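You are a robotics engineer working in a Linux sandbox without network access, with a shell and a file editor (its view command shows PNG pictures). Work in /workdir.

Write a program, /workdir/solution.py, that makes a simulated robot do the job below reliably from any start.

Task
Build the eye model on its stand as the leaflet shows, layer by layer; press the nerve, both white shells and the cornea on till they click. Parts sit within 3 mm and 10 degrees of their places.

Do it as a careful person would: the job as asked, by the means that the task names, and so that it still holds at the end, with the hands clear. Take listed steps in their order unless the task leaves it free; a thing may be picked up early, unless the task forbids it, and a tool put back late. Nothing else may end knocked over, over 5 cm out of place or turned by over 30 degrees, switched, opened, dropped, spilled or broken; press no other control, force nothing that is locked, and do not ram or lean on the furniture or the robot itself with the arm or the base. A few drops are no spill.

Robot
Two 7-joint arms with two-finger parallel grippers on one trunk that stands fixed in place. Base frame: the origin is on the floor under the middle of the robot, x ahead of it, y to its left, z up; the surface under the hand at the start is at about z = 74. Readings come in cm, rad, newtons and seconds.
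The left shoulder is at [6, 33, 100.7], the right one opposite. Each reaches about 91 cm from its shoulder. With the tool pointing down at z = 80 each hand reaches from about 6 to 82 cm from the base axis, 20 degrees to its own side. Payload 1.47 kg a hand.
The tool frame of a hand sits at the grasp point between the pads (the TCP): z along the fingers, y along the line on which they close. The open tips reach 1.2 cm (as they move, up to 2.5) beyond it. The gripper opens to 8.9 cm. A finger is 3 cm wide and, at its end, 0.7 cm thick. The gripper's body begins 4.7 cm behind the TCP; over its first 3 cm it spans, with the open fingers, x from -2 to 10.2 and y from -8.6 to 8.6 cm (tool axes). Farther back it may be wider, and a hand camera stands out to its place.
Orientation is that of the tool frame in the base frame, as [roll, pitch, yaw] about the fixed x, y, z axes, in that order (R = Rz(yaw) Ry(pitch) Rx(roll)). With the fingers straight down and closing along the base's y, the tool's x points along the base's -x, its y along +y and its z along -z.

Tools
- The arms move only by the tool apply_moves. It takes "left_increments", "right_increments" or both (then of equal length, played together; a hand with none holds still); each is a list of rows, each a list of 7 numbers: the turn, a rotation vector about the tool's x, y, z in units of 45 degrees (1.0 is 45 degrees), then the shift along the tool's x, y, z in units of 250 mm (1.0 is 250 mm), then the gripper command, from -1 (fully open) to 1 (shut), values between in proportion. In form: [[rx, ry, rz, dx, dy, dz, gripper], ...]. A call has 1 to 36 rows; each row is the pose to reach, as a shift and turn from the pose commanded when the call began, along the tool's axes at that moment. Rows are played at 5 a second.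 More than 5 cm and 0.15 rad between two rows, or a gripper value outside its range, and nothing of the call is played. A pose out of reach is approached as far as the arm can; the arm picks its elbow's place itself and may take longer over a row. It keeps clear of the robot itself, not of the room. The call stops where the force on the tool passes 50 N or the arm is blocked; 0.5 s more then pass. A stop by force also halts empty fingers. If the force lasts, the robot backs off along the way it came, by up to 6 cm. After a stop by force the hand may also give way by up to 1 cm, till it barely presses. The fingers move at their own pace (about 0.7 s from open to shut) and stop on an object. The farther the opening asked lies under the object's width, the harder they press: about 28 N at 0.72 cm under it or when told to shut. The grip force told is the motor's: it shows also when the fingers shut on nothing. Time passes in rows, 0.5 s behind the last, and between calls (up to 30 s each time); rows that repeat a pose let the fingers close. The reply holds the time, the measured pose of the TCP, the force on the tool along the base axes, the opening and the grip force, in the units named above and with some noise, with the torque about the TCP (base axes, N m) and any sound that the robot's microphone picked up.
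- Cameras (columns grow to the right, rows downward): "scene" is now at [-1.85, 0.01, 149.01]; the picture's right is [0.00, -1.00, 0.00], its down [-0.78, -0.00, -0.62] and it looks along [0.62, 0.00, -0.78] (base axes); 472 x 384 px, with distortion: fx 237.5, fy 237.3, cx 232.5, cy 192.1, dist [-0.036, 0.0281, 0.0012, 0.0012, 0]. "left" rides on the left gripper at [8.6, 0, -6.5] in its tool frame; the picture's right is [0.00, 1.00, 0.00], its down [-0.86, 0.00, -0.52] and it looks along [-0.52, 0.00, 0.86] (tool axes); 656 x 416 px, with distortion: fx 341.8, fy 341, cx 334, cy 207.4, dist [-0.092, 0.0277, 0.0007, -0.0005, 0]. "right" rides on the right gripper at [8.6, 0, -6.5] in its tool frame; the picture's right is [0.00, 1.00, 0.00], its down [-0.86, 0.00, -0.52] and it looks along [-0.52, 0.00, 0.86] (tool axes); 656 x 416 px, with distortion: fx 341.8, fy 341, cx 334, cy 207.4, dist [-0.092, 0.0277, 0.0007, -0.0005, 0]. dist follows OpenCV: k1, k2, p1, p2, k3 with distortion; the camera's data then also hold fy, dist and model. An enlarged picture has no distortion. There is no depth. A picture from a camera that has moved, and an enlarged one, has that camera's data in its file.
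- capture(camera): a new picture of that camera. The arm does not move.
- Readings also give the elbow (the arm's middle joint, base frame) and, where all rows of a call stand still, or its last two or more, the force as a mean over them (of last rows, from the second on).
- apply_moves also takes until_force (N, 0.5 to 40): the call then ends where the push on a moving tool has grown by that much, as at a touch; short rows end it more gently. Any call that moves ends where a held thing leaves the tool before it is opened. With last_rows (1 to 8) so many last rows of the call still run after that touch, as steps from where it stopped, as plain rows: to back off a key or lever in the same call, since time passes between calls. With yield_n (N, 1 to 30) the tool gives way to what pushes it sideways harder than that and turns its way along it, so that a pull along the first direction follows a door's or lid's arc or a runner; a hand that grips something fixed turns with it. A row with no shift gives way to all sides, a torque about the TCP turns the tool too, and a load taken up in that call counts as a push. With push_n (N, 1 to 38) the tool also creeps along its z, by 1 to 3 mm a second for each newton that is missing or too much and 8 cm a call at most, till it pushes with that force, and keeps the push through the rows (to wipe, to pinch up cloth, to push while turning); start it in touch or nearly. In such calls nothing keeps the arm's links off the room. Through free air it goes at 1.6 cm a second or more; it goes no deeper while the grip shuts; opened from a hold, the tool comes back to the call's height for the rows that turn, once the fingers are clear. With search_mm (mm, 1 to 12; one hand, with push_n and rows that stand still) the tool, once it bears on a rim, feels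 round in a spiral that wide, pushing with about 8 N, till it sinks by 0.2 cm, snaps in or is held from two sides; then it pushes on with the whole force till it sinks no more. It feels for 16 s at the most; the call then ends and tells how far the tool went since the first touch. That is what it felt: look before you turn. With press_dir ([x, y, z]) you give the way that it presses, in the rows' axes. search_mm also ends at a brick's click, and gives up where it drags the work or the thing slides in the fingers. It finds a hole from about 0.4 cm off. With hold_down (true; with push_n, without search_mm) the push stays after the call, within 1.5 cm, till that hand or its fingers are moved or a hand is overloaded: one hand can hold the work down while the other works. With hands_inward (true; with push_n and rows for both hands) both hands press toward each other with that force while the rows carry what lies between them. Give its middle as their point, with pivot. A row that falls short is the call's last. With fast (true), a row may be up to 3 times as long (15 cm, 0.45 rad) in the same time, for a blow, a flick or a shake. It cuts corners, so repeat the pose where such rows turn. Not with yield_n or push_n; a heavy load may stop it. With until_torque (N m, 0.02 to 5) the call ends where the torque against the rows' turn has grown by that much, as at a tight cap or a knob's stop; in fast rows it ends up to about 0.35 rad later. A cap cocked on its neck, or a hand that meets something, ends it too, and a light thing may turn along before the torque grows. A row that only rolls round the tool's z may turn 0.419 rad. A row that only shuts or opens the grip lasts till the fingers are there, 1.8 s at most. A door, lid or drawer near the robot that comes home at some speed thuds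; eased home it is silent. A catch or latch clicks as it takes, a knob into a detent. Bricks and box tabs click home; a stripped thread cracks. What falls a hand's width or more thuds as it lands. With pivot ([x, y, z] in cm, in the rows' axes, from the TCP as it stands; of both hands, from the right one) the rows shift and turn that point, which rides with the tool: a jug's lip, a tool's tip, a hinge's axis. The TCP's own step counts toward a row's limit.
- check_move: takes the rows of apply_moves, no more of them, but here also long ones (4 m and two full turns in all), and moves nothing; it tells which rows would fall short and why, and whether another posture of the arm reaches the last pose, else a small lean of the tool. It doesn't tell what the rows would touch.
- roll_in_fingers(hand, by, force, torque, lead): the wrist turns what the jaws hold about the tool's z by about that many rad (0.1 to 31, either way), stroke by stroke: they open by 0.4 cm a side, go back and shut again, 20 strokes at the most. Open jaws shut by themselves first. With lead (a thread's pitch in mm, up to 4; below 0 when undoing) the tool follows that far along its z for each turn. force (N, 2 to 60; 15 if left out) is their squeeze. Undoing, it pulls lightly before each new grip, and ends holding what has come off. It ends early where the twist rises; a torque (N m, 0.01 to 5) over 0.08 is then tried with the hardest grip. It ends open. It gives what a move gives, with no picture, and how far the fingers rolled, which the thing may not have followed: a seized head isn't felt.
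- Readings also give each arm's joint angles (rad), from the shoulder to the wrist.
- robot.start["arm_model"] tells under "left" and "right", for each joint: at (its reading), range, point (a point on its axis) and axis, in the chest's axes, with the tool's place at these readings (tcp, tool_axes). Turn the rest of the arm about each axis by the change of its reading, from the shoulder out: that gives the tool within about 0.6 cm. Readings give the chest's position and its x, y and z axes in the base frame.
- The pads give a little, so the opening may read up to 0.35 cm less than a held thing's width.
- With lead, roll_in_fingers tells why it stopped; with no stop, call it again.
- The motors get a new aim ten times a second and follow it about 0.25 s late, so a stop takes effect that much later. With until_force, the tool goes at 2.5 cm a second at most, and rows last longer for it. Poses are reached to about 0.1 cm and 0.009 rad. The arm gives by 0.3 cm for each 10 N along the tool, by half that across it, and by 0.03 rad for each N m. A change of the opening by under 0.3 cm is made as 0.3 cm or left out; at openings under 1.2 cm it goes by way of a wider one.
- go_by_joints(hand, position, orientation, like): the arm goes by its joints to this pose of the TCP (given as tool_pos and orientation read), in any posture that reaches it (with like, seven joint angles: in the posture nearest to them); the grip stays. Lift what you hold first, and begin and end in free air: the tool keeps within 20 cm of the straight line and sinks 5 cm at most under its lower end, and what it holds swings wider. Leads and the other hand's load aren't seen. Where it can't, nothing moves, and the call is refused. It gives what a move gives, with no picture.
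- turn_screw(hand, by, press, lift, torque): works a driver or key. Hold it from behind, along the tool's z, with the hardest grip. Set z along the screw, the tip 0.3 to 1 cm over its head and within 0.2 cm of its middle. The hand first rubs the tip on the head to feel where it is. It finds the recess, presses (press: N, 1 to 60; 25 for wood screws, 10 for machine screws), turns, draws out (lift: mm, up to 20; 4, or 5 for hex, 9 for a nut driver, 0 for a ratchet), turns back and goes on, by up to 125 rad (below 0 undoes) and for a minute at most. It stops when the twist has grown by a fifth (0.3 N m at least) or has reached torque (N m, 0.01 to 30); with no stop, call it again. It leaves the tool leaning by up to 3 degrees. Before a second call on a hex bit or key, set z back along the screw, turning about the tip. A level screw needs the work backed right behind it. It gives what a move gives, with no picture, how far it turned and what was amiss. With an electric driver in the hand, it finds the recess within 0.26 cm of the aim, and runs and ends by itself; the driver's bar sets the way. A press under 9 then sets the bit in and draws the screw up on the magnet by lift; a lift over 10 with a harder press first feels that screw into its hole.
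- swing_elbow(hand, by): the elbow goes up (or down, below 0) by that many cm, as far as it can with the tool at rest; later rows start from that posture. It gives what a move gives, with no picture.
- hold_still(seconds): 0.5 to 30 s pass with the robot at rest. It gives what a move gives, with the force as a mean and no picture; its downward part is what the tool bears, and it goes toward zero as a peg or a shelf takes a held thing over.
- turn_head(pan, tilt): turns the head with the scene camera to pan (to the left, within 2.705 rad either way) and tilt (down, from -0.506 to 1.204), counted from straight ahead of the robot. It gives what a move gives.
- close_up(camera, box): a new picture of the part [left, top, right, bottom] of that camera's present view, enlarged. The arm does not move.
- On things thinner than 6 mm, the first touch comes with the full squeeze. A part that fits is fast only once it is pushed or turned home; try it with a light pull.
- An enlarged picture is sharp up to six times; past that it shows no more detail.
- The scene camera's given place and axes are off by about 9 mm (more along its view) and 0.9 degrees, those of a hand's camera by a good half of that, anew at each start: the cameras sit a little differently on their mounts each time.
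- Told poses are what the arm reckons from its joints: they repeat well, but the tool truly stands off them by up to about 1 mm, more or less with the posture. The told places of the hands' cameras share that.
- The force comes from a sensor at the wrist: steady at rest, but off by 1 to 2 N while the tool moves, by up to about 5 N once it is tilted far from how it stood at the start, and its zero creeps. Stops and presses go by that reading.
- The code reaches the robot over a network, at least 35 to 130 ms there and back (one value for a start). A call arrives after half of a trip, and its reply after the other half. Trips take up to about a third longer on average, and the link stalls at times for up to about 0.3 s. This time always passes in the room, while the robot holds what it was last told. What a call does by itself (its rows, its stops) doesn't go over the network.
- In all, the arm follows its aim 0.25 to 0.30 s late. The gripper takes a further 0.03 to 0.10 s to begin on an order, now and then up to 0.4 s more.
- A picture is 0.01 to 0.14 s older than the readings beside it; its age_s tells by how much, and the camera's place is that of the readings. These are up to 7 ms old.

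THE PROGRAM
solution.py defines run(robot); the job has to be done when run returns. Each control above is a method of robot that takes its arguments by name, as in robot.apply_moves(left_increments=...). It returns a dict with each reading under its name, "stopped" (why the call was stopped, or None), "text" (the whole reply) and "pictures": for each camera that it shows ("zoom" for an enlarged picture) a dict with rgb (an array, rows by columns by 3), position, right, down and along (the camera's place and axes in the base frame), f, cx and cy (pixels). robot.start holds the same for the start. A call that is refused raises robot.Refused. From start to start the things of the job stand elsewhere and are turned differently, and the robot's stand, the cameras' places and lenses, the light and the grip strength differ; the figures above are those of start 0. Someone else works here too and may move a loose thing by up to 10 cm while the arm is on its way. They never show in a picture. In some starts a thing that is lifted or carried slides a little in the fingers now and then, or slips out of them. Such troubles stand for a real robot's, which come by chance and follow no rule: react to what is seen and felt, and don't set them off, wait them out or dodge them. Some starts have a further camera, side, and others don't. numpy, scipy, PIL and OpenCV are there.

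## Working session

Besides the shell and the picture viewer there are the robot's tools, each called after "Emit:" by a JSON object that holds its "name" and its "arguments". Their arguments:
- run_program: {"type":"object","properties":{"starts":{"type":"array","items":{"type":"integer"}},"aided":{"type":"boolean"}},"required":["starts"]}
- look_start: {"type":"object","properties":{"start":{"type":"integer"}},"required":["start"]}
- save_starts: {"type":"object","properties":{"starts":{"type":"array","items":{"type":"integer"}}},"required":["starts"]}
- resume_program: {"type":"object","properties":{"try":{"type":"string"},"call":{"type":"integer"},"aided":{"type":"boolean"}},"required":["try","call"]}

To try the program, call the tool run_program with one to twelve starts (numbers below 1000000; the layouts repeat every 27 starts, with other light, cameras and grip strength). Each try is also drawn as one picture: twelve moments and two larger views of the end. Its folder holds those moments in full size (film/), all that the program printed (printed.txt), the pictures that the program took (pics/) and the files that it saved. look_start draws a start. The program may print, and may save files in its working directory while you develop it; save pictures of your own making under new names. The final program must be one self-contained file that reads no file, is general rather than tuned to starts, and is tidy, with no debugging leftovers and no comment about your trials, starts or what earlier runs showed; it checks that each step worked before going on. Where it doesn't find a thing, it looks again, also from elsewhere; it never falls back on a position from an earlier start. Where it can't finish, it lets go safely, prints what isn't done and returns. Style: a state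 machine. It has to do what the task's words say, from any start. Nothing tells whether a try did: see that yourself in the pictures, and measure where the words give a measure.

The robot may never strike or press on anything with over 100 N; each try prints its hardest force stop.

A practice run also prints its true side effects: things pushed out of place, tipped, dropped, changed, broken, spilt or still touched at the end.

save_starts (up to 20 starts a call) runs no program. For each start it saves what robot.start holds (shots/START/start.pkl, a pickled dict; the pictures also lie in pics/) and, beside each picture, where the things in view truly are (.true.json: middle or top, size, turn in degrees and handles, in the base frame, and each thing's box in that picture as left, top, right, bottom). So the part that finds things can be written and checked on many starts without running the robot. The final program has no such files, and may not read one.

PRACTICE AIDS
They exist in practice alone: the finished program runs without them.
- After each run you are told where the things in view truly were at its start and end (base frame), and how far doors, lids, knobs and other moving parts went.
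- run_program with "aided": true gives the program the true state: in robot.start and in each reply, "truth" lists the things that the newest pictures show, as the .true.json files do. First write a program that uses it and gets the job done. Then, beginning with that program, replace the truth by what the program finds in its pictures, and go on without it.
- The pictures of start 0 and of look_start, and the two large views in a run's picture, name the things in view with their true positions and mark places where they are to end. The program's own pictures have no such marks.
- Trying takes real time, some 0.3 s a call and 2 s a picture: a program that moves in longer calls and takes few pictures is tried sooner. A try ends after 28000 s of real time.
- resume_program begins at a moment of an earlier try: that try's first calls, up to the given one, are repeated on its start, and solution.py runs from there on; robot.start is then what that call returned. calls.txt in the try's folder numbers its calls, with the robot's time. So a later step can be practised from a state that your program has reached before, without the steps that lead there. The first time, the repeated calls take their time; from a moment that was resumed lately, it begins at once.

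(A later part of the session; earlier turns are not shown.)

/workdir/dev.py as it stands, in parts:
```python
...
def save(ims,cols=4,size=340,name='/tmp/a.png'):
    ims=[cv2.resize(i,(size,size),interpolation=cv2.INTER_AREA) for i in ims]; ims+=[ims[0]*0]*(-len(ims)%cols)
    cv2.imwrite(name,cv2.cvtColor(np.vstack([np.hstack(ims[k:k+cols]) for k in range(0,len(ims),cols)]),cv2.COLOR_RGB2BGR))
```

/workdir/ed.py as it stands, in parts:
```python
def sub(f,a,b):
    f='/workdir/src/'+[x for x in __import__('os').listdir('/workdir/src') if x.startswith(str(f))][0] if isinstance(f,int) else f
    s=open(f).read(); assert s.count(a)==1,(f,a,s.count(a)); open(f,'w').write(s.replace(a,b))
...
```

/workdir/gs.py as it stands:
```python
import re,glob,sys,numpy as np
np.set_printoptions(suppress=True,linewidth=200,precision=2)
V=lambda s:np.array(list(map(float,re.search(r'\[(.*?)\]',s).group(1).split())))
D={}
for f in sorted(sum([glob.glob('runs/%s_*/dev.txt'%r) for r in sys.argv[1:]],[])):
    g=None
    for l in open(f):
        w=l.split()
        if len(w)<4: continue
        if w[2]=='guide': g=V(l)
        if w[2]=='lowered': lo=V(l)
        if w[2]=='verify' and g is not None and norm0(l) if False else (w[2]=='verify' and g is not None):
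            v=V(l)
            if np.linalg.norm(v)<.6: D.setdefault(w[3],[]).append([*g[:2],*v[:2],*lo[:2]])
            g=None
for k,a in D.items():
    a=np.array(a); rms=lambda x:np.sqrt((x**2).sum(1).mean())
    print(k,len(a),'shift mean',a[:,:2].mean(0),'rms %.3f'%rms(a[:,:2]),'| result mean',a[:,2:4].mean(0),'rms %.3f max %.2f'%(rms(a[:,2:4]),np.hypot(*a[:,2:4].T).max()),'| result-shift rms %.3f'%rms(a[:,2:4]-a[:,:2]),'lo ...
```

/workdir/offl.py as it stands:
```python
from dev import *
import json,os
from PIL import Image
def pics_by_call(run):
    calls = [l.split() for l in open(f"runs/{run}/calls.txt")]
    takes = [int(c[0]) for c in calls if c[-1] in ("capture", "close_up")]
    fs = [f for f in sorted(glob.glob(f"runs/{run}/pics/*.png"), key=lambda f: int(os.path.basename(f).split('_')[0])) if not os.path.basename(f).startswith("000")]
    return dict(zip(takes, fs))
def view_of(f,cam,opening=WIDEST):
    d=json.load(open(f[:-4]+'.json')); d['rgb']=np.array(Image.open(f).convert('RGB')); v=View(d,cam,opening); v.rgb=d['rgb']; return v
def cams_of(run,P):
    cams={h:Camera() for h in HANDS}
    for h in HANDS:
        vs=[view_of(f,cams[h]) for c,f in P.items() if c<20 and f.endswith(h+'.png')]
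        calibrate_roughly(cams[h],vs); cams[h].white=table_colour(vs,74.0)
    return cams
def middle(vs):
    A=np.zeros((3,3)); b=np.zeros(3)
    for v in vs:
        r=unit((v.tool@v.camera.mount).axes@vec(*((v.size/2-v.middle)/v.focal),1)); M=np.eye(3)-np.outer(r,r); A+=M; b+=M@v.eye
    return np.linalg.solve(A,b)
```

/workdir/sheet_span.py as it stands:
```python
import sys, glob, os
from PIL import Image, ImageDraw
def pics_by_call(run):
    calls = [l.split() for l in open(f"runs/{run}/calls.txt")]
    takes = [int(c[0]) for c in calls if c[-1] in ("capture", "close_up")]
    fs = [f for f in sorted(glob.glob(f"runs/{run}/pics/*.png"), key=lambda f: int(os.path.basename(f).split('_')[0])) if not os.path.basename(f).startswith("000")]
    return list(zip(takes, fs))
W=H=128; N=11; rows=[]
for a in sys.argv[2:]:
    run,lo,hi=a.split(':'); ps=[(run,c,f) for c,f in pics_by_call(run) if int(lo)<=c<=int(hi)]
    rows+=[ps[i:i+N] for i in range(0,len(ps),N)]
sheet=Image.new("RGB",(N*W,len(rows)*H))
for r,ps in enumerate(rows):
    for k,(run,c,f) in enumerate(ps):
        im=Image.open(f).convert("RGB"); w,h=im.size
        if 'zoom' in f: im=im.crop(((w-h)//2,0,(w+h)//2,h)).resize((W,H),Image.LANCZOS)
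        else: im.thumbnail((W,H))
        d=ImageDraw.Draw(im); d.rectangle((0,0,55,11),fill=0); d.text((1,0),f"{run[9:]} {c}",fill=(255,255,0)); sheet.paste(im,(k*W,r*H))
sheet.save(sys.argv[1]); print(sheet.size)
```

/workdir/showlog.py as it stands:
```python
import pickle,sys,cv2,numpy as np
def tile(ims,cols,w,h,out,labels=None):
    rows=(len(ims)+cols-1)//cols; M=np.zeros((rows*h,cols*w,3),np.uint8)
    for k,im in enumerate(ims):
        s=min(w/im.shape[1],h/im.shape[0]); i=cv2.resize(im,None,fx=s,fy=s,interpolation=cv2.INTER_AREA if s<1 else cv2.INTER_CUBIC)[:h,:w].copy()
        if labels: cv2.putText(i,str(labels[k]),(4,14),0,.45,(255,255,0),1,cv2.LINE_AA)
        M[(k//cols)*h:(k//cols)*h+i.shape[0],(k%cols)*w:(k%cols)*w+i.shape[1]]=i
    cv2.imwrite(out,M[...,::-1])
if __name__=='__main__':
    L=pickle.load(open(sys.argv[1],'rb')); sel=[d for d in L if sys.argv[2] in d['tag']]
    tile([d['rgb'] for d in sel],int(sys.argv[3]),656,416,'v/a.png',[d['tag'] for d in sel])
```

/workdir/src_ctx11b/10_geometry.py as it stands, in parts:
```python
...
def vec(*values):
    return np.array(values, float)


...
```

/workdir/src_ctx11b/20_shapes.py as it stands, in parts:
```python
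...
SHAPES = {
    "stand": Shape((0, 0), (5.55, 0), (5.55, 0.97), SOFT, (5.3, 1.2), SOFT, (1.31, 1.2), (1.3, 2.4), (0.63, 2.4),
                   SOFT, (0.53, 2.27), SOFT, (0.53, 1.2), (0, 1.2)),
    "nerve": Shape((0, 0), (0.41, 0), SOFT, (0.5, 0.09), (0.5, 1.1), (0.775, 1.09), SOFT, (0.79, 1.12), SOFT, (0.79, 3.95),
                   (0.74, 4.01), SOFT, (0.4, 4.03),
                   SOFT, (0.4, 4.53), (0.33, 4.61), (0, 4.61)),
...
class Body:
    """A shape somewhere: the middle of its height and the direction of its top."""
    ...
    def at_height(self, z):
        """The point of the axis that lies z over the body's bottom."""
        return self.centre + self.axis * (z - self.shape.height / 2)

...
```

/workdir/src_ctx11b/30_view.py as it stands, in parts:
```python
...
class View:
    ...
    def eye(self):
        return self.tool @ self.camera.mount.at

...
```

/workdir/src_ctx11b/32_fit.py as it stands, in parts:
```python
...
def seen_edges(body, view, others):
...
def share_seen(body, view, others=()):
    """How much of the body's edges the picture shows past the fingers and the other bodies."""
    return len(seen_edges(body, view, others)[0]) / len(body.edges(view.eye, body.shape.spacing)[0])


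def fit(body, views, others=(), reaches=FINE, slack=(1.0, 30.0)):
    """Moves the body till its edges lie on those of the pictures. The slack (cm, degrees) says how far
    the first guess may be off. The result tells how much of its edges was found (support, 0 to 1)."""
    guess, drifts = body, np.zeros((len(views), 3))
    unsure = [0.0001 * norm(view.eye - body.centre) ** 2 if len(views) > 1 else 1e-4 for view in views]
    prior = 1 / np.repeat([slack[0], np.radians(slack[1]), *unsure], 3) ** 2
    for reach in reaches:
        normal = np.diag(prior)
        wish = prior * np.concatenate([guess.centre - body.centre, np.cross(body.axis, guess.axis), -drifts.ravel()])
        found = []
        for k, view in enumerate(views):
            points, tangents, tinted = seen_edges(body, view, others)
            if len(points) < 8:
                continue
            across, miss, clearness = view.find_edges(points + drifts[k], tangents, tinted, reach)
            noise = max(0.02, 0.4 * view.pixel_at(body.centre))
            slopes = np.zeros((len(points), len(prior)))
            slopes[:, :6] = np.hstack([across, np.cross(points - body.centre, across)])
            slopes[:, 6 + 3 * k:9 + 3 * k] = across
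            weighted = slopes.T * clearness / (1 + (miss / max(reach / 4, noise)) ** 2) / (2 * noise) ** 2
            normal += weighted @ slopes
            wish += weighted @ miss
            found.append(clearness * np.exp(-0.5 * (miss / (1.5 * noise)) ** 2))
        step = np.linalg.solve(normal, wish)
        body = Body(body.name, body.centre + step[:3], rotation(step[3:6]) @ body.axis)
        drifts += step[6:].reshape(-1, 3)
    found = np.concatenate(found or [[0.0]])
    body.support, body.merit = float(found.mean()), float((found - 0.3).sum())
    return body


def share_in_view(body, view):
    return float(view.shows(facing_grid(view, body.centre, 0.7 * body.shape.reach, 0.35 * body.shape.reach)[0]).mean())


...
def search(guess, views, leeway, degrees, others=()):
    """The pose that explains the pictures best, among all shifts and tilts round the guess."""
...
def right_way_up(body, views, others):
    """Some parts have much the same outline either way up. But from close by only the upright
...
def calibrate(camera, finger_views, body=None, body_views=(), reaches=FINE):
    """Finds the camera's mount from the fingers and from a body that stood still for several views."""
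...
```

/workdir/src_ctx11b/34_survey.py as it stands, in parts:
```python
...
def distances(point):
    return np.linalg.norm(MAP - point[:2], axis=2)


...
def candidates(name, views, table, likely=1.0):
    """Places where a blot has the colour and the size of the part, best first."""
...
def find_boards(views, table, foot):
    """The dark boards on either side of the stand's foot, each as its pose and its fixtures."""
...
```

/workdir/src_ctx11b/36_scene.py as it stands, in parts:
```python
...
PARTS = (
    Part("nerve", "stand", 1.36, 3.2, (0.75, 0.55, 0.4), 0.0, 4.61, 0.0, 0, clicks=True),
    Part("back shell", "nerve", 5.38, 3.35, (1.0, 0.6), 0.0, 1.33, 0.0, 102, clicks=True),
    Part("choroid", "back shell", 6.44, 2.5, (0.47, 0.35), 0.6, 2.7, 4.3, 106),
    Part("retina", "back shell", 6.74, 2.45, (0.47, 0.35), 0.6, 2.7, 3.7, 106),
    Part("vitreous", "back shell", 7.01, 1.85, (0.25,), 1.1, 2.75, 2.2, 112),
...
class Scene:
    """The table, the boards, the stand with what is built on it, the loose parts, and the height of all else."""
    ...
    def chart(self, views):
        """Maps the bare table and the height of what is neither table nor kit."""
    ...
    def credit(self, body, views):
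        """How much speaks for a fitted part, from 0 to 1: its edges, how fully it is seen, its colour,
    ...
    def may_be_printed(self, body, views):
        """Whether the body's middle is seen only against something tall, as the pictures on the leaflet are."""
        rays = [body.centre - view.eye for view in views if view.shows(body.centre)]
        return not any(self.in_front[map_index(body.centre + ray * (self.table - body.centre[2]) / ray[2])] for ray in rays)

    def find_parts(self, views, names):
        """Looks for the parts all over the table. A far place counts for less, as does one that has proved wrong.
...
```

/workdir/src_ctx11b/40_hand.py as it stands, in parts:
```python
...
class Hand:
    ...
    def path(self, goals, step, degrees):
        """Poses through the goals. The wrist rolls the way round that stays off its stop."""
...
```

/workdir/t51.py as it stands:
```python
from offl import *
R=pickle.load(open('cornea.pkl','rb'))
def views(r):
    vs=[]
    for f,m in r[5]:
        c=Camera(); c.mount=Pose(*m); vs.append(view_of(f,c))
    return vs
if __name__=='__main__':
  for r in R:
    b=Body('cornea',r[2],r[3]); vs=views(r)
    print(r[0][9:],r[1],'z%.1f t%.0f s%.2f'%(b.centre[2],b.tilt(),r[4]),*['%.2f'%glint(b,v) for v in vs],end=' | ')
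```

```bash
cd /workdir; cat src/36_scene.py src/30_view.py; cat t53.py
```

```text
# ---------------------------------------------------------------- what is where

class Part:
    """How a part is handled. Its bottom ends at seat over the table, centred on the guide. The pads pinch it
    at height pinch and reach past that by one of the bites. It may be let go as high as drop over its seat.
    It is pressed down at height press_at, with the fingers press_opening apart. Let go on the table,
    it rights itself from tilts of up to safe_tilt."""

    def __init__(self, name, guide, seat, pinch, bites, drop, press_at, press_opening, safe_tilt, clicks=False):
        self.name, self.guide, self.seat, self.pinch, self.bites, self.drop = name, guide, seat, pinch, bites, drop
        self.press_at, self.press_opening, self.safe_tilt, self.clicks = press_at, press_opening, safe_tilt, clicks
        self.shape = SHAPES[name]
        self.width, self.thin = 2 * self.shape.radius, self.shape.height < 0.5


PARTS = (
    Part("nerve", "stand", 1.36, 3.2, (0.75, 0.55, 0.4), 0.0, 4.61, 0.0, 0, clicks=True),
    Part("back shell", "nerve", 5.38, 3.35, (1.0, 0.6), 0.0, 1.33, 0.0, 102, clicks=True),
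    Part("choroid", "back shell", 6.44, 2.5, (0.47, 0.35), 0.6, 2.7, 4.3, 106),
    Part("retina", "back shell", 6.74, 2.45, (0.47, 0.35), 0.6, 2.7, 3.7, 106),
    Part("vitreous", "back shell", 7.01, 1.85, (0.25,), 1.1, 2.75, 2.2, 112),
    Part("lens", "back shell", 9.51, 0.5, (0.25,), 0.3, 0.93, 0.0, 72),
    Part("ring", "lens", 9.8, 0.6, (0.4, 0.25), 0.2, 0.9, 2.5, 72),
    Part("iris", "ring", 10.5, 0.25, (0.35, 0.2), 0.5, 0.4, 0.0, 78),
    Part("front shell", "back shell", 8.78, 0.3, (0.15,), 0.1, 2.63, 2.0, 62, clicks=True),
    Part("cornea", "front shell", 11.09, 0.55, (0.2,), 0.1, 1.36, 0.0, 72, clicks=True),
)
NERVE = PARTS[0]
SHAPES.update({f"model {count}": Stack([("stand", 0)] + [(part.name, part.seat) for part in PARTS[:count]])
               for count in range(len(PARTS) + 1)})
RELAY_COST = 25.0  # the cost of putting a part down to take it anew; it grows each time that is done
# Parts of a clear colour are looked for first, so that the white and the glassy ones aren't mistaken for them.
PLAINEST_FIRST = ("nerve", "choroid", "retina", "iris", "ring", "front shell", "back shell", "vitreous", "lens", "cornea")


class Scene:
    """The table, the boards, the stand with what is built on it, the loose parts, and the height of all else."""

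    def __init__(self):
        self.table, self.foot, self.done, self.relay_cost = 74.0, None, 0, RELAY_COST
        self.boards, self.loose, self.doubts = [], {}, []
        self.heights = np.zeros(MAP.shape[:2])
        self.bare = self.in_front = np.zeros(MAP.shape[:2], bool)

    def on_stand(self, name, height=0.0):
        return Body(name, self.foot + UP * (height + SHAPES[name].height / 2))

    def seat(self, part):
        return self.on_stand(part.name, part.seat)

    def guide(self, part):
        return next(body for body in self.built() if body.name == part.guide)

    def model(self):
        return self.on_stand(f"model {self.done}")

    def built(self):
        return [] if self.foot is None else [self.on_stand("stand"), *map(self.seat, PARTS[:self.done])]

    def others(self, name=None):
        return [body for body in (*self.built(), *self.loose.values()) if body.name != name]

    def is_on_model(self, body):
        return norm(level(body.centre - self.foot)) < 2.5

    def room(self, points, without=None):
        """How far the nearest of the points is from anything but the part named."""
        height = self.heights[map_index(points)]
        over = points[:, 2] - self.table - height
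        room = np.where(height > 0, over / 2, over).min()
        for pose, fixtures in self.boards:
            local = pose.inverse() @ points[points[:, 2] < self.table + 5]
            if len(local):
                out = np.abs(local[:, :2]) - BOARD[:2]
                room = min(room, np.maximum(out.max(1), local[:, 2]).min())
                for x, y, outer, inner, top in fixtures:
                    r = np.hypot(local[:, 0] - x, local[:, 1] - y)
                    room = min(room, np.maximum(np.maximum(r - outer, inner - r) - 0.2, local[:, 2] - top).min())
        for body in ([] if self.foot is None else [self.model()]) + list(self.loose.values()):
            near = points[((points - body.centre) ** 2).sum(1) < (body.shape.reach + 3) ** 2]
            if len(near) and body.name != without:
                room = min(room, body.distance(near).min())
        return float(min(room, 3.0))

    def chart(self, views):
        """Maps the bare table and the height of what is neither table nor kit."""
        bare, points = bare_map(views, self.table), map_points(self.table)
        gaps = [(np.abs((pose.inverse() @ points)[..., :2]) - BOARD[:2]).max(2) for pose, _ in self.boards]
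        from_kit = np.min(gaps + [distances(body.centre) - body.shape.reach for body in self.others()], 0)
        tall, low = heights_of_the_rest(bare, from_kit)
        self.heights, self.in_front = np.maximum(tall, low), tall < 3
        self.bare = bare & (from_kit > 0) & (np.abs(MAP[..., 1]) < 40)

    def shun(self, body, leeway):
        """Marks all places as taken to which the body may have been moved."""
        near = distances(body.centre) < body.shape.radius + leeway
        self.heights, self.bare = np.maximum(self.heights, near * body.shape.height), self.bare & ~near

    def find_model(self, views):
        """Looks for the stand all over the table; tells whether it was found."""
        name, best = f"model {self.done}", 0.45
        for place in candidates("stand", views, self.table):
            found = search(Body(name, level(place) + UP * (self.table + SHAPES[name].height / 2)), views, 2.0, 0)
            log('model', found.centre, found.support)  #dev
            if found.support > best and abs(found.lowest() - self.table) < 2.5:
                best, self.foot = found.support, found.at_height(0)
            if best > 0.6:
                break
        return best > 0.45

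    def track_model(self, views, others=()):
        """Brings the model's place up to date; tells whether it is still about there."""
        found = search(self.model(), views, 1.0, 0, others)
        log('track', found.centre - self.model().centre, found.support)  #dev
        if found.support > 0.4:
            self.foot = found.at_height(0)
        return found.support > 0.4

    def credit(self, body, views):
        """How much speaks for a fitted part, from 0 to 1: its edges, how fully it is seen, its colour,
        its being upright, and its not reaching into the table or the model."""
        shown, shares = [0.0], []
        for view in views:
            shown.append(share_seen(body, view, [] if self.is_on_model(body) else [self.model()]))
            if shown[-1] > 0.55:
                points = facing_grid(view, body.centre, 0.7 * body.shape.radius, 0.1)[0]
                shares.append(likeness(body.name, cv2.blur(hues(view, points), (3, 3))).mean())
        looks = body.support * min(max(shown) / 0.8, 1) * min(2 * np.mean(shares or [0]), 1)
        off_model = (self.model().distance(body.surface()) > -0.45).mean() ** 3
        return looks * (1 - body.tilt() / 600) * np.clip(1.8 + body.lowest() - self.table, 0, 1) * off_model

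    def may_be_printed(self, body, views):
        """Whether the body's middle is seen only against something tall, as the pictures on the leaflet are."""
        rays = [body.centre - view.eye for view in views if view.shows(body.centre)]
        return not any(self.in_front[map_index(body.centre + ray * (self.table - body.centre[2]) / ray[2])] for ray in rays)

    def find_parts(self, views, names):
        """Looks for the parts all over the table. A far place counts for less, as does one that has proved wrong.
        The boards' thicker pegs look like the lens."""
        pegs = [Body("lens", pose @ vec(x, y, 0)) for pose, fixtures in self.boards
                for x, y, radius, _, _ in fixtures if 0.7 < radius < 1.2]
        likely = self.in_front * np.clip(1.7 - distances(self.foot) / 50, 0.4, 1)
        for name in sorted(names, key=PLAINEST_FIRST.index):
            places = candidates(name, views, self.table, likely)
            if self.done < len(PARTS) and name == PARTS[self.done].name:
                places.append(self.seat(PARTS[self.done]).centre)
            best = 0.25
            for place in places:
                body = search(Body(name, place), views, 1.2 + SHAPES[name].radius / 2.2, 180)
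                if name == "vitreous" and body.lowest() < self.table - 0.7:
                    body = max(body, turned(body, -UP, views), key=lambda one: self.credit(one, views))
                away = norm(level(body.centre - self.foot))
                taken = away > 1 and any(
                    norm(level(other.centre - body.centre)) < 0.8 * max(other.shape.radius, body.shape.radius)
                    for other in self.others("stand") if other.name != name)
                doubts = sum(doubt.name == name and norm(doubt.centre - body.centre) < 1.5 for doubt in self.doubts + pegs)
                doubts += 2 * (away > 1 and self.may_be_printed(body, views))
                worth = self.credit(body, views) * 0.7 ** doubts * min(1.2 - away / 150, 1)
                if worth > best and not taken:
                    best, self.loose[name] = worth, body
                if best > 0.7:
                    break
            log('found', name, best, name in self.loose and error(self.loose[name]))  #dev


# ---------------------------------------------------------------- pictures

CAMERA = Pose((8.6, 0, -6.5), np.column_stack([Y, unit(vec(-0.8564, 0, -0.5163)), unit(vec(-0.5163, 0, 0.8564))]))
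WIDEST = 8.88
PAD = 1.5  # half of a finger's width
GLASS_TINT = vec(-5.0, 3.5, 1.5)  # weights on log red, green and blue


def tip_depth(opening):
    """How far the fingertips reach beyond the TCP; they swing on an arc."""
    return np.sqrt(30.25 - (opening / 2 - 0.9) ** 2) - 3.0


def finger_thickness(behind_tip):
    return np.interp(behind_tip, (0, 1.0, 2.2, 3.8, 6.0), (0.7, 0.75, 1.35, 1.5, 3.5))


class Camera:
    """Where a hand's camera sits in the frame of the fingers, and what it shows for the bare table."""

    def __init__(self):
        self.mount = CAMERA
        self.white = None
        self.calibrated = False


class View:
    """A picture, with the pose and the opening of the hand that took it, and what it holds in the way."""

    def __init__(self, picture, camera, opening, held=None):
        u, _, vt = np.linalg.svd(np.column_stack([picture["right"], picture["down"], picture["along"]]))
        self.tool = Pose(picture["position"], u @ vt) @ CAMERA.inverse()
        self.camera, self.opening, self.held, self.maps = camera, opening, held, {}
        self.focal = vec(picture["f"], picture.get("fy", picture["f"]))
        self.middle = vec(picture["cx"], picture["cy"])
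        self.lens = picture.get("dist")
        self.image = cv2.GaussianBlur(picture["rgb"].astype(np.float32), (0, 0), 0.7) + 14
        self.size = vec(*self.image.shape[1::-1])

    @property
    def eye(self):
        return self.tool @ self.camera.mount.at

    def pixel_at(self, point):
        """The width of a pixel, in cm, at that point."""
        return norm(point - self.eye) / self.focal[0]

    def project(self, points):
        seen = (self.tool @ self.camera.mount).inverse() @ points
        flat = np.clip(seen[..., :2] / np.maximum(seen[..., 2:], 0.1), -3, 3)
        if self.lens is not None:
            k1, k2, p1, p2 = self.lens[:4]
            r2, xy = (flat ** 2).sum(-1, keepdims=True), flat[..., :1] * flat[..., 1:]
            skew = 2 * xy * (p1, p2) + (r2 + 2 * flat ** 2) * (p2, p1)
            flat = flat * (1 + k1 * r2 + k2 * r2 ** 2) + skew
        return flat * self.focal + self.middle

    def sample(self, points):
        """The colours at a two-dimensional array of points."""
        pixels = self.project(points).astype(np.float32)
        return cv2.remap(self.image, pixels, None, cv2.INTER_LINEAR, borderMode=cv2.BORDER_REPLICATE)

    def frames(self, points):
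        pixels = self.project(points)
        return ((pixels > 2) & (pixels < self.size - 3)).all(-1)

    def shows(self, points, margin=0.1):
        """Which points are in the picture and not behind a finger."""
        eye = self.camera.mount.at
        rays = self.tool.inverse() @ points - eye
        clear = self.frames(points)
        if self.held:
            clear &= np.linalg.norm(np.cross(unit(rays), self.held.centre - eye), axis=-1) > self.held.shape.reach
        for x in np.linspace(-PAD - margin, PAD + margin, 7):
            part = (x - eye[0]) / np.minimum(rays[..., 0], -1e-6)
            out = np.abs(eye[1] + part * rays[..., 1]) - self.opening / 2
            behind = tip_depth(self.opening) - eye[2] - part * rays[..., 2]
            clear &= ~((part < 1) & (behind > -margin) & (out > -margin) & (out < finger_thickness(behind) + margin))
        return clear

    def find_edges(self, points, tangents, tinted, reach):
        """For each point of a model: the direction across its edge, how far off the picture has it, and how clearly."""
        across = unit(np.cross(tangents, points - self.eye))
        pixel = self.pixel_at(points.mean(0))
        reach = max(reach, 3 * pixel)
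        steps = np.linspace(-reach, reach, 2 * int(min(reach / pixel, 16)) + 5)
        line = points[:, None] + steps[:, None] * across[:, None]
        side = tangents[:, None] * max(0.03, pixel)
        profile = sum(self.sample(line + k * side) for k in (-1, 0, 1))
        profile /= profile.mean(1, keepdims=True)
        rise = np.linalg.norm(profile[:, :-2] - profile[:, 2:], axis=2)
        if np.any(tinted):
            tint = cv2.GaussianBlur(np.log(profile) @ GLASS_TINT, (5, 1), 0.8)
            rise[tinted] = np.maximum(tint[:, :-2] - tint[:, 2:], 0)[tinted]
        peaks = (rise[:, 1:-1] >= rise[:, 2:]) & (rise[:, 1:-1] > rise[:, :-2])
        merit = peaks * rise[:, 1:-1] * np.exp(-2 * (steps[2:-2] / reach) ** 2)
        best, each = merit.argmax(1), np.arange(len(points))
        before, top, after = (rise[each, best + k] for k in range(3))
        between = np.clip(0.5 * (before - after) / np.minimum(before - 2 * top + after, -1e-9), -1, 1)
        clearness = (merit.max(1) > 0) * top ** 2 / (top ** 2 + 0.07 ** 2)
        return across, steps[best + 2] + between * (steps[1] - steps[0]), clearness


from offl import *
run='042_start2018'; P=pics_by_call(run); cams=cams_of(run,P); out={}
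for h,cs in (('left',(21,24,25)),('right',(31,34,35))):
    assert P[cs[2]].endswith(h+'.png')
    cam=cams[h]; wide=[view_of(f,cam) for c,f in P.items() if c<20 and f.endswith(h+'.png')]
    vs=[view_of(P[c],cam) for c in cs[:2]]; st=search(Body('stand',(52.7,-2.6,75.2)),vs,1.5,0)
    vs+=[v for v in wide if share_in_view(st,v)>.9 and fit(st,[v]).support>.5]
    st=calibrate(cam,[*wide,view_of(P[cs[2]],cam)],Body('stand',st.centre),vs)
    out[h]=(cam.mount.at.tolist(),cam.mount.axes.tolist(),np.array(cam.white).tolist()); print(st.centre)
open('exp/fresh.py','w').write('''

MOUNTS=%r
def run(robot):
    global ROBOT
    ROBOT=robot=Logger(robot)
    job=robot.job=Job(robot)
    for h in job.hands:
        a,x,w=MOUNTS[h.side]; h.camera.mount=Pose(a,x); h.camera.white=np.array(w,np.float32); h.camera.calibrated=True
    job.scene.done=9; job.scene.foot=vec(*%r); job.scene.table=job.scene.foot[2]
    job.hand=min(job.hands,key=lambda h:abs(h.told.at[1])); job.begin=job.survey
    try: job.run()
    except Exception:
        import traceback; print(traceback.format_exc()[-700:])
'''%(out,st.at_height(0).tolist()))
```

```bash
cd /workdir; cat dev.py | head -30; cat > t57.py <<'E'
from offl import *
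run='049_start2024'; P=pics_by_call(run); cams=cams_of(run,P)
for h,cs in (('left',(22,25,26)),('right',(32,35,36))):
    assert P[cs[2]].endswith(h+'.png')
    cam=cams[h]; wide=[view_of(f,cam) for c,f in P.items() if c<20 and f.endswith(h+'.png')]
    vs=[view_of(P[c],cam) for c in cs[:2]]; st=search(Body('stand',(57,-8.3,75.2)),vs,1.5,0)
    vs+=[v for v in wide if share_in_view(st,v)>.9 and fit(st,[v]).support>.5]
    st=calibrate(cam,[*wide,view_of(P[cs[2]],cam)],Body('stand',st.centre),vs)
    print(h,st.centre,cam.white)
import pickle
for name,calls,done in (('first',(5,8,13,16),0),('second',(371,374,379,382),7)):
    views=[view_of(P[c],cams['left' if P[c].endswith('left.png') else 'right']) for c in calls]
    sc=Scene(); sc.done=done; sc.foot=st.at_height(0); sc.table=sc.foot[2]
    sc.boards=find_boards(views,sc.table,sc.foot); sc.chart(views)
    sc.find_parts(views,[p.name for p in PARTS[done:]])
    print(name,{k:(v.centre.round(1),round(v.support,2),round(sc.credit(v,views),2)) for k,v in sc.loose.items() if k in('cornea',)})
    likely = sc.in_front * np.clip(1.7 - distances(sc.foot) / 50, 0.4, 1)
    for place in candidates('cornea',views,sc.table,likely)+[vec(61.9,-17.7,76)]:
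        b=search(Body('cornea',place),views,1.2+SHAPES['cornea'].radius/2.2,180)
        print('  ',place.round(1),b.centre.round(1),b.axis.round(2),round(b.support,2),round(sc.credit(b,views),2),[round(share_seen(b,v),2) for v in views],sc.may_be_printed(b,views))
for cs in ((491,494),(501,504),(511,514),(521,524),(561,564)):
    vs=[view_of(P[c],cams['left']) for c in cs]; g=Body('cornea',middle(vs))
    b=search(g,vs,1.5,180); b=right_way_up(b,vs,[])
    print(cs,g.centre.round(1),b.centre.round(1),b.axis.round(2),round(b.support,2),round(sc.credit(b,vs),2))
E
python t57.py 2>&1 | grep -v '^found\|^model'; python - <<'E'
from PIL import Image
import sys; sys.path.insert(0,'/workdir')
from offl import pics_by_call
P=pics_by_call('049_start2024')
s=Image.new('RGB',(1312,832))
for k,c in enumerate((371,374,379,382)): s.paste(Image.open(P[c]),(656*(k%2),416*(k//2)))
s.save('/tmp/a.png')
E
```

```text
import glob,pickle,sys,time
for _f in sorted(glob.glob('/workdir/src/*.py')): exec(compile(open(_f).read(),_f,'exec'))
from showlog import tile
log=lambda *a:None; error=lambda b:""
np.set_printoptions(suppress=True,linewidth=200,precision=2)
NAMES={'model stand':'stand','choroid cup':'choroid','retina cup':'retina','vitreous body':'vitreous','model lens':'lens','ciliary ring':'ring','iris disc':'iris','optic nerve':'nerve','back sclera shell':'back shell','front sclera shell':'front shell','cornea':'cornea'}
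def entries(run):
    with open(f'/workdir/runs/{run}/log.pkl','rb') as f:
        while True:
            try: yield pickle.load(f)
            except (EOFError,pickle.UnpicklingError): return
def load(run):
    cams={h:Camera() for h in HANDS}; views=[]; T={}
    for e in entries(run):
        r=e['reply']
        for t in r.get('truth') or []: T.setdefault(NAMES.get(t['name'],t['name']),t)
        if e['call'] in('capture','close_up'):
            h=e['kw']['camera']; d=r['pictures'][h if e['call']=='capture' else 'zoom']
            v=View(d,cams[h],e['read'][h+'_opening']); v.rgb=d['rgb']; v.tag=e['tag']; v.side=h; v.n=e['n']; v.wide=e['call']=='capture'; v.truth={NAMES.get(t['name'],t['name']):t for t in r.get('truth') or []}; views.append(v)
    return views,cams,T
def draw(v,bodies,k=1,cols=((0,255,0),(255,0,255),(0,255,255),(255,255,0))):
    im=cv2.resize(v.rgb,None,fx=k,fy=k,interpolation=cv2.INTER_CUBIC)
    for i,b in enumerate(bodies):
        P=b.edges(v.eye,.15)[0] if hasattr(b,'edges') else b
        for u in (v.project(P)+.5)*k-.5: cv2.circle(im,(int(u[0]*16),int(u[1]*16)),18,cols[i%len(cols)],-1,cv2.LINE_AA,4)
    return im
RUNS5=[f'005_start{s}' for s in (27,28,29,30,31,32,34,36,37,38,39,40)]
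def load5(run):
    views,cams,T=load(run); M=pickle.load(open('/workdir/mounts5.pkl','rb'))
    for h in HANDS: cams[h].mount=Pose(*M[run,h])
left [57.11 -8.41 75.28] [4.9  4.92 4.83]
right [57.12 -8.41 75.32] [4.99 4.98 4.89]
first {'cornea': (array([ 62.1, -17.9,  75.3]), 0.72, np.float64(0.67))}
   [ 65.  -25.8  76.1] [ 63.1 -25.3  75.7] [-0.84  0.13 -0.53] 0.53 0.38 [0.0, 0.0, 1.0, 1.0] False
   [ 62.  -17.8  76.1] [ 62.1 -17.9  75.3] [-0.01  0.65  0.76] 0.72 0.67 [0.0, 1.0, 1.0, 1.0] False
   [49.2 39.2 76.1] [51.  41.5 75.6] [-0.85  0.48  0.22] 0.38 0.15 [1.0, 0.43, 0.0, 0.0] False
   [51.8 33.  76.1] [53.1 33.8 74.5] [-0.92 -0.09 -0.38] 0.47 0.27 [1.0, 1.0, 0.0, 0.0] False
   [69.  47.5 76.1] [67.2 48.1 76.1] [0.31 0.56 0.77] 0.63 0.53 [0.0, 1.0, 0.0, 0.0] False
   [50.5 -7.5 76.1] [50.6 -8.3 78.9] [-0.98 -0.19 -0.05] 0.09 0.07 [0.0, 1.0, 1.0, 1.0] False
   [49.5 41.8 76.1] [51.1 42.4 76.9] [-0.73 -0.44 -0.53] 0.42 0.12 [1.0, 0.0, 0.0, 0.0] False
   [ 61.9 -17.7  76. ] [ 62.1 -17.9  75.3] [-0.01  0.65  0.76] 0.73 0.68 [0.0, 1.0, 1.0, 1.0] False
second {'cornea': (array([67.5, 48.1, 76.1]), 0.61, np.float64(0.57))}
   [ 62.  -17.8  76.1] [ 62.  -17.8  75.8] [-0.09 -0.05  0.99] 0.43 0.43 [0.0, 1.0, 1.0, 1.0] False
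   [49.2 39.2 76.1] [50.9 41.  76.9] [-0.81  0.58  0.07] 0.47 0.09 [1.0, 0.26, 0.0, 0.0] False
   [56.8 27.8 76.1] [58.2 29.8 73.7] [-0.96 -0.01 -0.26] 0.48 0.0 [1.0, 1.0, 0.0, 0.0] False
   [50.5 -7.8 76.1] [50.4 -9.1 78.6] [-0.95 -0.29  0.1 ] 0.1 0.09 [0.0, 0.75, 1.0, 1.0] False
   [52.  33.  76.1] [53.1 34.  74.1] [-0.97 -0.24 -0.08] 0.45 0.11 [1.0, 1.0, 0.0, 0.0] False
   [68.8 47.8 76.1] [67.5 48.1 76.1] [0.32 0.59 0.75] 0.61 0.57 [0.0, 1.0, 0.0, 0.0] False
   [57.  15.2 76.1] [55.1 16.2 77.4] [ 0.71 -0.69  0.13] 0.15 0.02 [1.0, 1.0, 0.0, 0.32] False
   [ 61.9 -17.7  76. ] [ 62.  -17.8  75.8] [-0.05 -0.04  1.  ] 0.41 0.41 [0.0, 1.0, 1.0, 1.0] False
(491, 494) [67.5 48.2 76. ] [67.7 47.9 79.2] [-0.   -0.83 -0.56] 0.53 0.36
(501, 504) [66.9 49.6 76.7] [66.1 50.5 75.7] [-0.   -0.86 -0.5 ] 0.53 0.43
(511, 514) [66.1 50.1 76.3] [65.6 51.8 72.8] [ 0.13 -0.93 -0.33] 0.28 0.0
(521, 524) [67.4 49.9 76.3] [68.5 49.3 77.7] [-0.   -0.87 -0.5 ] 0.53 0.43
(561, 564) [68.7 47.8 80.7] [68.4 46.5 82.9] [-0.   -0.87 -0.49] 0.55 0.39
```

View /tmp/a.png

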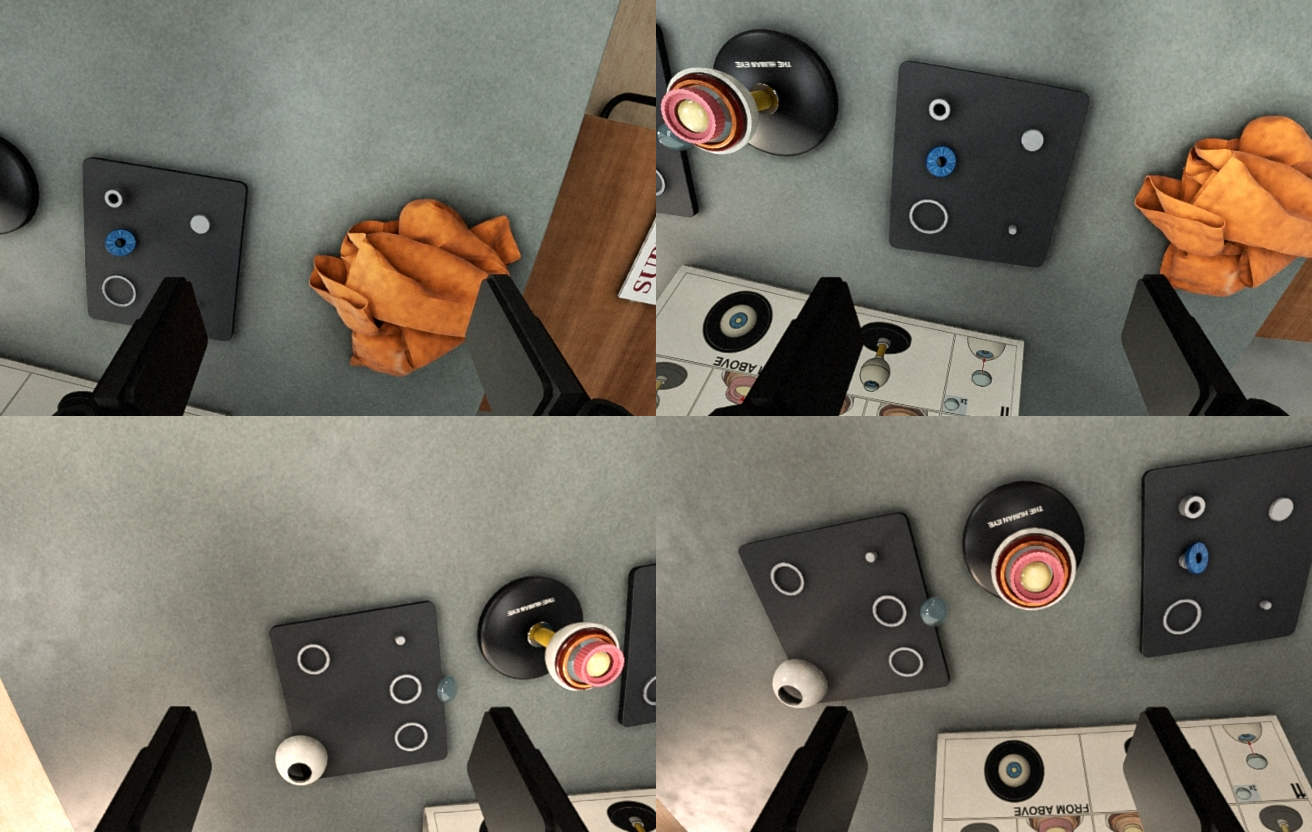

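```bash
cd /workdir; grep -l find_parts t*.py gs.py; cat $(grep -l find_parts t*.py | sort -V | tail -2 | head -1); cat t55.py; ls runs | awk -F_ '{print $1}' | uniq -c | tr '\n' ' '; nproc; ls runs/042_start2012 runs/037_start* | head -30
```

```text
t18.py
t27.py
t37.py
t41.py
t57.py
from t34 import *
import dev
for run,k,name in (('022_start139',1,'cornea'),('022_start139',2,'cornea'),('022_start139',3,'cornea'),('022_start142',1,'front shell'),('022_start142',2,'front shell'),('022_start142',3,'front shell'),('022_start144',1,'back shell'),('022_start144',2,'back shell')):
    S,W=setup(run,k); S.boards,S.loose=find_boards(W,S.table,S.foot),{}; S.chart(W); S.done=[p.name for p in PARTS].index(name)
    L=[]; dev.log=lambda *a:L.append(a); S.find_parts(W,[p.name for p in PARTS[S.done:]])
    print(run,k,len(W),[(l[1],round(l[2],2)) for l in L if l[1]==name],name in S.loose and (S.loose[name].centre,round(S.loose[name].tilt())))
from t51 import *
bad=0; rows=[]
for r in R: rows.append((r[0][9:],r[1],180 if r[0].endswith('2018') and 500<r[1]<790 else 0,Body('cornea',r[2],r[3]),views(r)))
for run,n,t,c,a,ps in pickle.load(open('cornea2.pkl','rb')):
    vs=[]
    for p,m in ps: cam=Camera(); cam.mount=Pose(*m); vs.append(View(p,cam,WIDEST))
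    rows.append((run[:3],n,t,Body('cornea',c,a),vs))
for name,n,t,b,vs in rows:
    for start in (b,turned(b,-b.axis,vs)):
        got=right_way_up(start,vs,[])
        if (got.tilt()>90)!=(t>90): bad+=1; print(name,n,t,got.tilt(),[glint(b,v) for v in vs])
print(len(rows),'cases',bad,'wrong')
      1 002       1 003       2 004      12 005       2 006       2 007       2 008       1 009       4 010       8 011       8 012       8 013       8 014       1 015       1 016       1 017       1 018       1 019      10 020       1 021      12 022      12 023      12 024      12 025       1 027       4 028       4 029       4 030       1 031       1 032       4 033       4 034       3 035       3 036       3 037       1 038       1 039      12 040       1 041      12 042       1 043       1 044       1 045       1 046       1 047       1 048      12 049 2
runs/037_start1018:
calls.txt
dev.txt
film
film.png
log.pkl
pics
printed.txt
solution.py

runs/037_start1020:
calls.txt
dev.txt
film
film.png
log.pkl
pics
printed.txt
solution.py

runs/037_start1023:
calls.txt
dev.txt
film
film.png
log.pkl
pics
printed.txt
solution.py
```

```bash
cd /workdir; python sheet_span.py /tmp/s.png 049_start2025:384:425 049_start2026:363:380 049_start2027:110:190 049_start2027:228:284 049_start2027:398:495 049_start2031:38:160; for s in $(seq 2025 2035); do echo -n "$s: "; grep capture runs/049_start$s/calls.txt | tail -n +7 | awk '{printf "%s ",$1}'; cat runs/049_start$s/printed.txt; done
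```

```text
(1408, 1664)
2025: 407 410 416 419 The eye model is built.
2026: The eye model is built.
2027: 128 131 136 139 421 424 429 432 The eye model is built.
2028: The eye model is built.
2029: The eye model is built.
2030: The eye model is built.
2031: 82 85 88 91 97 100 103 106 432 435 440 443 The eye model is built.
2032: 271 274 279 282 The eye model is built.
2033: The eye model is built.
2034: The eye model is built.
2035: The eye model is built.
```

View /tmp/s.png

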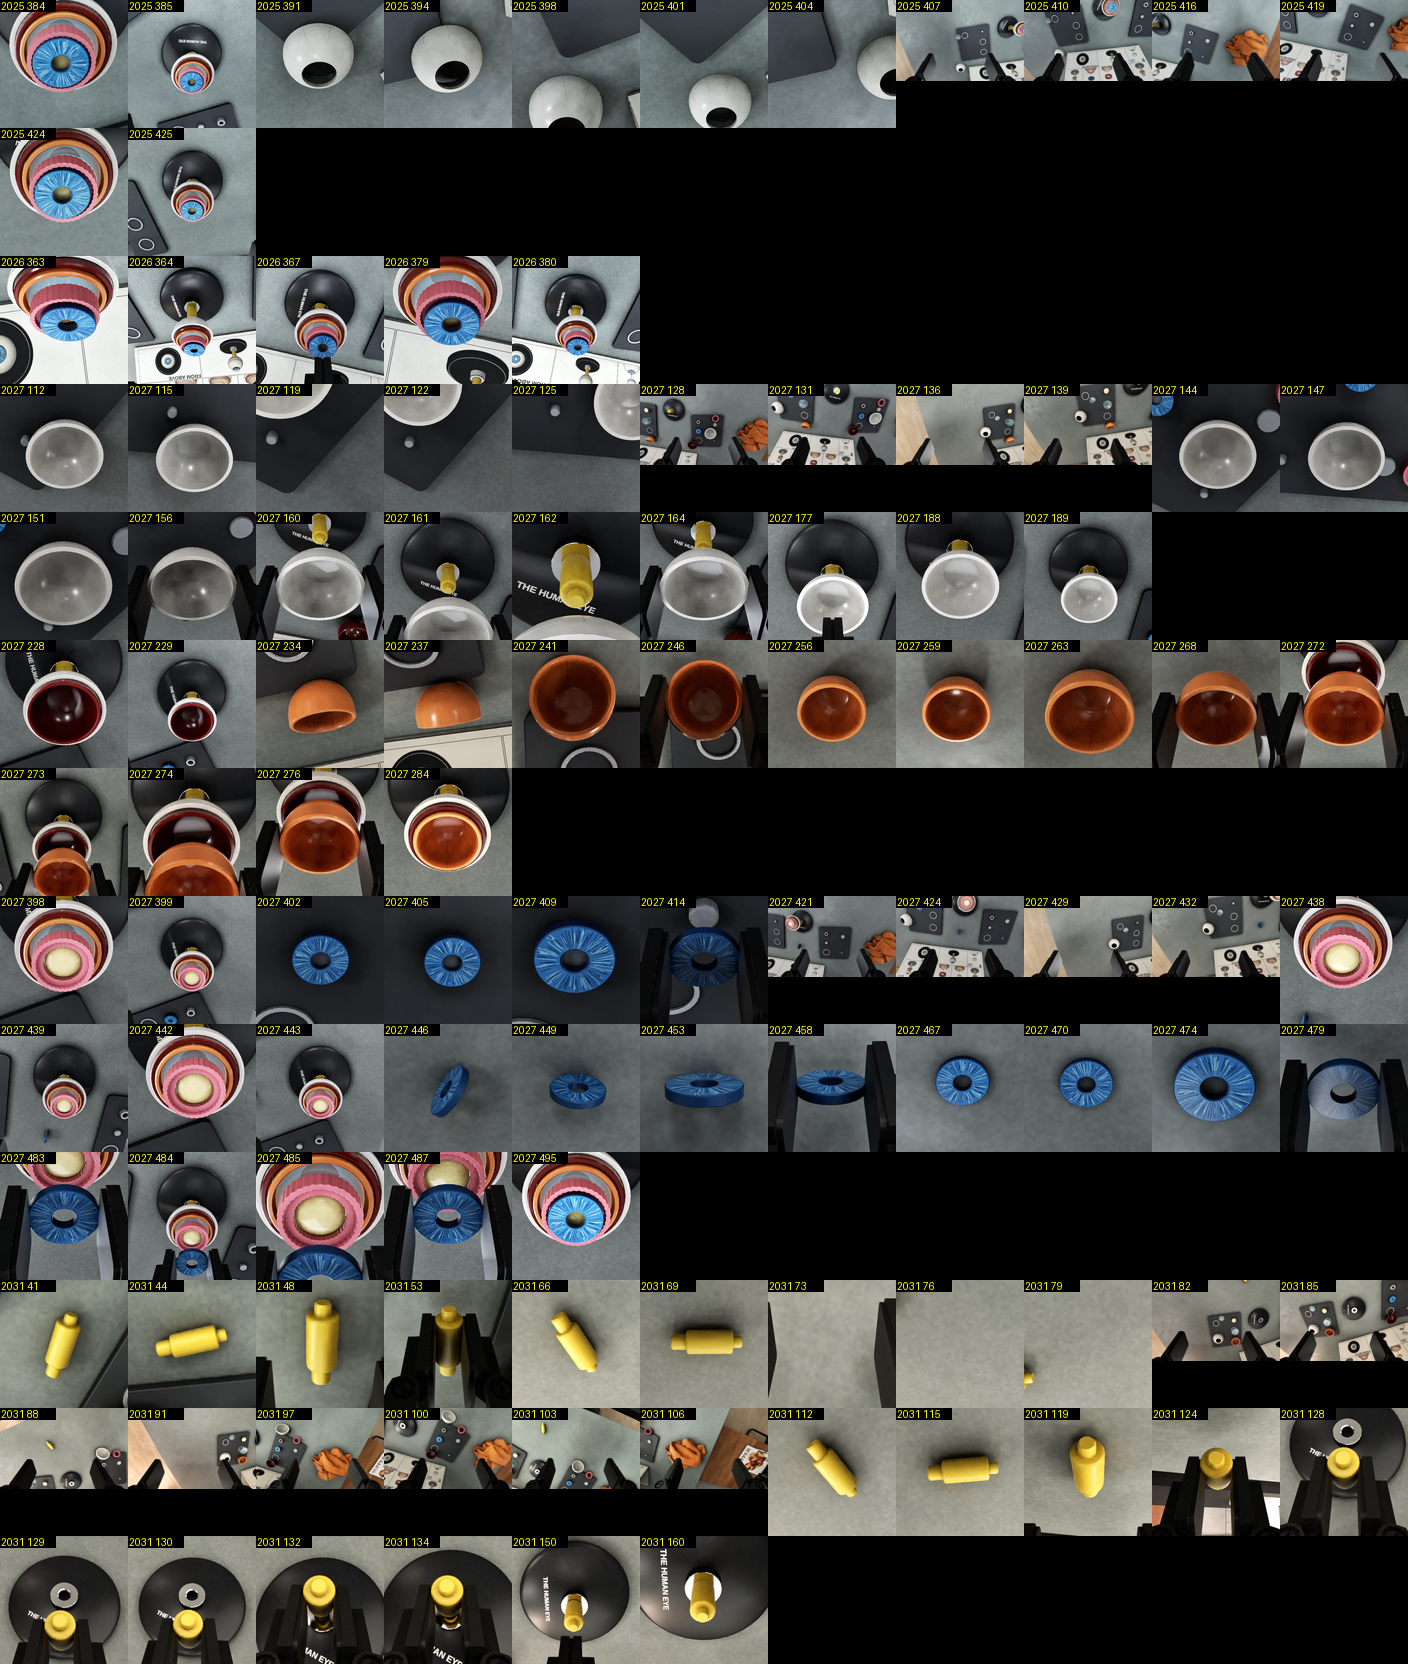

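```bash
cd /workdir; cp -r src src_ctx12_before; grep -n "support" src/20_shapes.py src/10_geometry.py; sed -n 1,20p src/10_geometry.py; cat t51.py | head -12; cat ed.py; python - <<'E'
from ed import *
sub(32,'''        found = []
        for k, view in enumerate(views):
            points, tangents, tinted = seen_edges(body, view, others)''','''        found, ways = [], []
        for k, view in enumerate(views):
            points, tangents, tinted = seen_edges(body, view, others)''')
sub(32,'''            found.append(clearness * np.exp(-0.5 * (miss / (1.5 * noise)) ** 2))
''','''            found.append(clearness * np.exp(-0.5 * (miss / (1.5 * noise)) ** 2))
            ways.append(across)
''')
sub(32,'''    found = np.concatenate(found or [[0.0]])
    body.support, body.merit = float(found.mean()), float((found - 0.3).sum())
''','''    found, ways = np.concatenate(found or [[0.0]]), np.vstack(ways or [X])
    body.support, body.merit = float(found.mean()), float((found - 0.3).sum())
    body.least_support = eigvalsh(ways.T * found @ ways + np.eye(3) / 10, ways.T @ ways + np.eye(3) / 10)[0]
''')
sub(32,'''The result tells how much of its edges was found (support, 0 to 1)."""''','''The result tells how much of its edges was found (support, 0 to 1),
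    and the same for the direction in which that is least."""''')
E
```

```text
src/20_shapes.py:136:        self.support = self.merit = 0.0
"""Builds the eye model on its stand.

The hand cameras find the stand and the parts by fitting their known shapes to the edges in the pictures.
A state machine (Job) then takes the parts in the leaflet's order. It measures each one from close by, picks it up,
measures it again in the fingers, lowers it into its seat, presses it till it clicks if it is one that does,
and looks at how it sits before it turns to the next.
"""

import collections
import copy
import functools
import heapq
import itertools

import cv2
import numpy as np
from numpy.lib.stride_tricks import sliding_window_view
from scipy.spatial.transform import Rotation

# ---------------------------------------------------------------- geometry (cm, base frame)
from offl import *
R=pickle.load(open('cornea.pkl','rb'))
def views(r):
    vs=[]
    for f,m in r[5]:
        c=Camera(); c.mount=Pose(*m); vs.append(view_of(f,c))
    return vs
if __name__=='__main__':
  for r in R:
    b=Body('cornea',r[2],r[3]); vs=views(r)
    print(r[0][9:],r[1],'z%.1f t%.0f s%.2f'%(b.centre[2],b.tilt(),r[4]),*['%.2f'%glint(b,v) for v in vs],end=' | ')
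def sub(f,a,b):
    f='/workdir/src/'+[x for x in __import__('os').listdir('/workdir/src') if x.startswith(str(f))][0] if isinstance(f,int) else f
    s=open(f).read(); assert s.count(a)==1,(f,a,s.count(a)); open(f,'w').write(s.replace(a,b))
def between(f,a,b,new):
    f='/workdir/src/'+[x for x in __import__('os').listdir('/workdir/src') if x.startswith(str(f))][0]
    s=open(f).read(); assert s.count(a)==1,(a,s.count(a)); i=s.index(a); j=s.index(b,i+1) if b else len(s); open(f,'w').write(s[:i]+new+s[j:])
```

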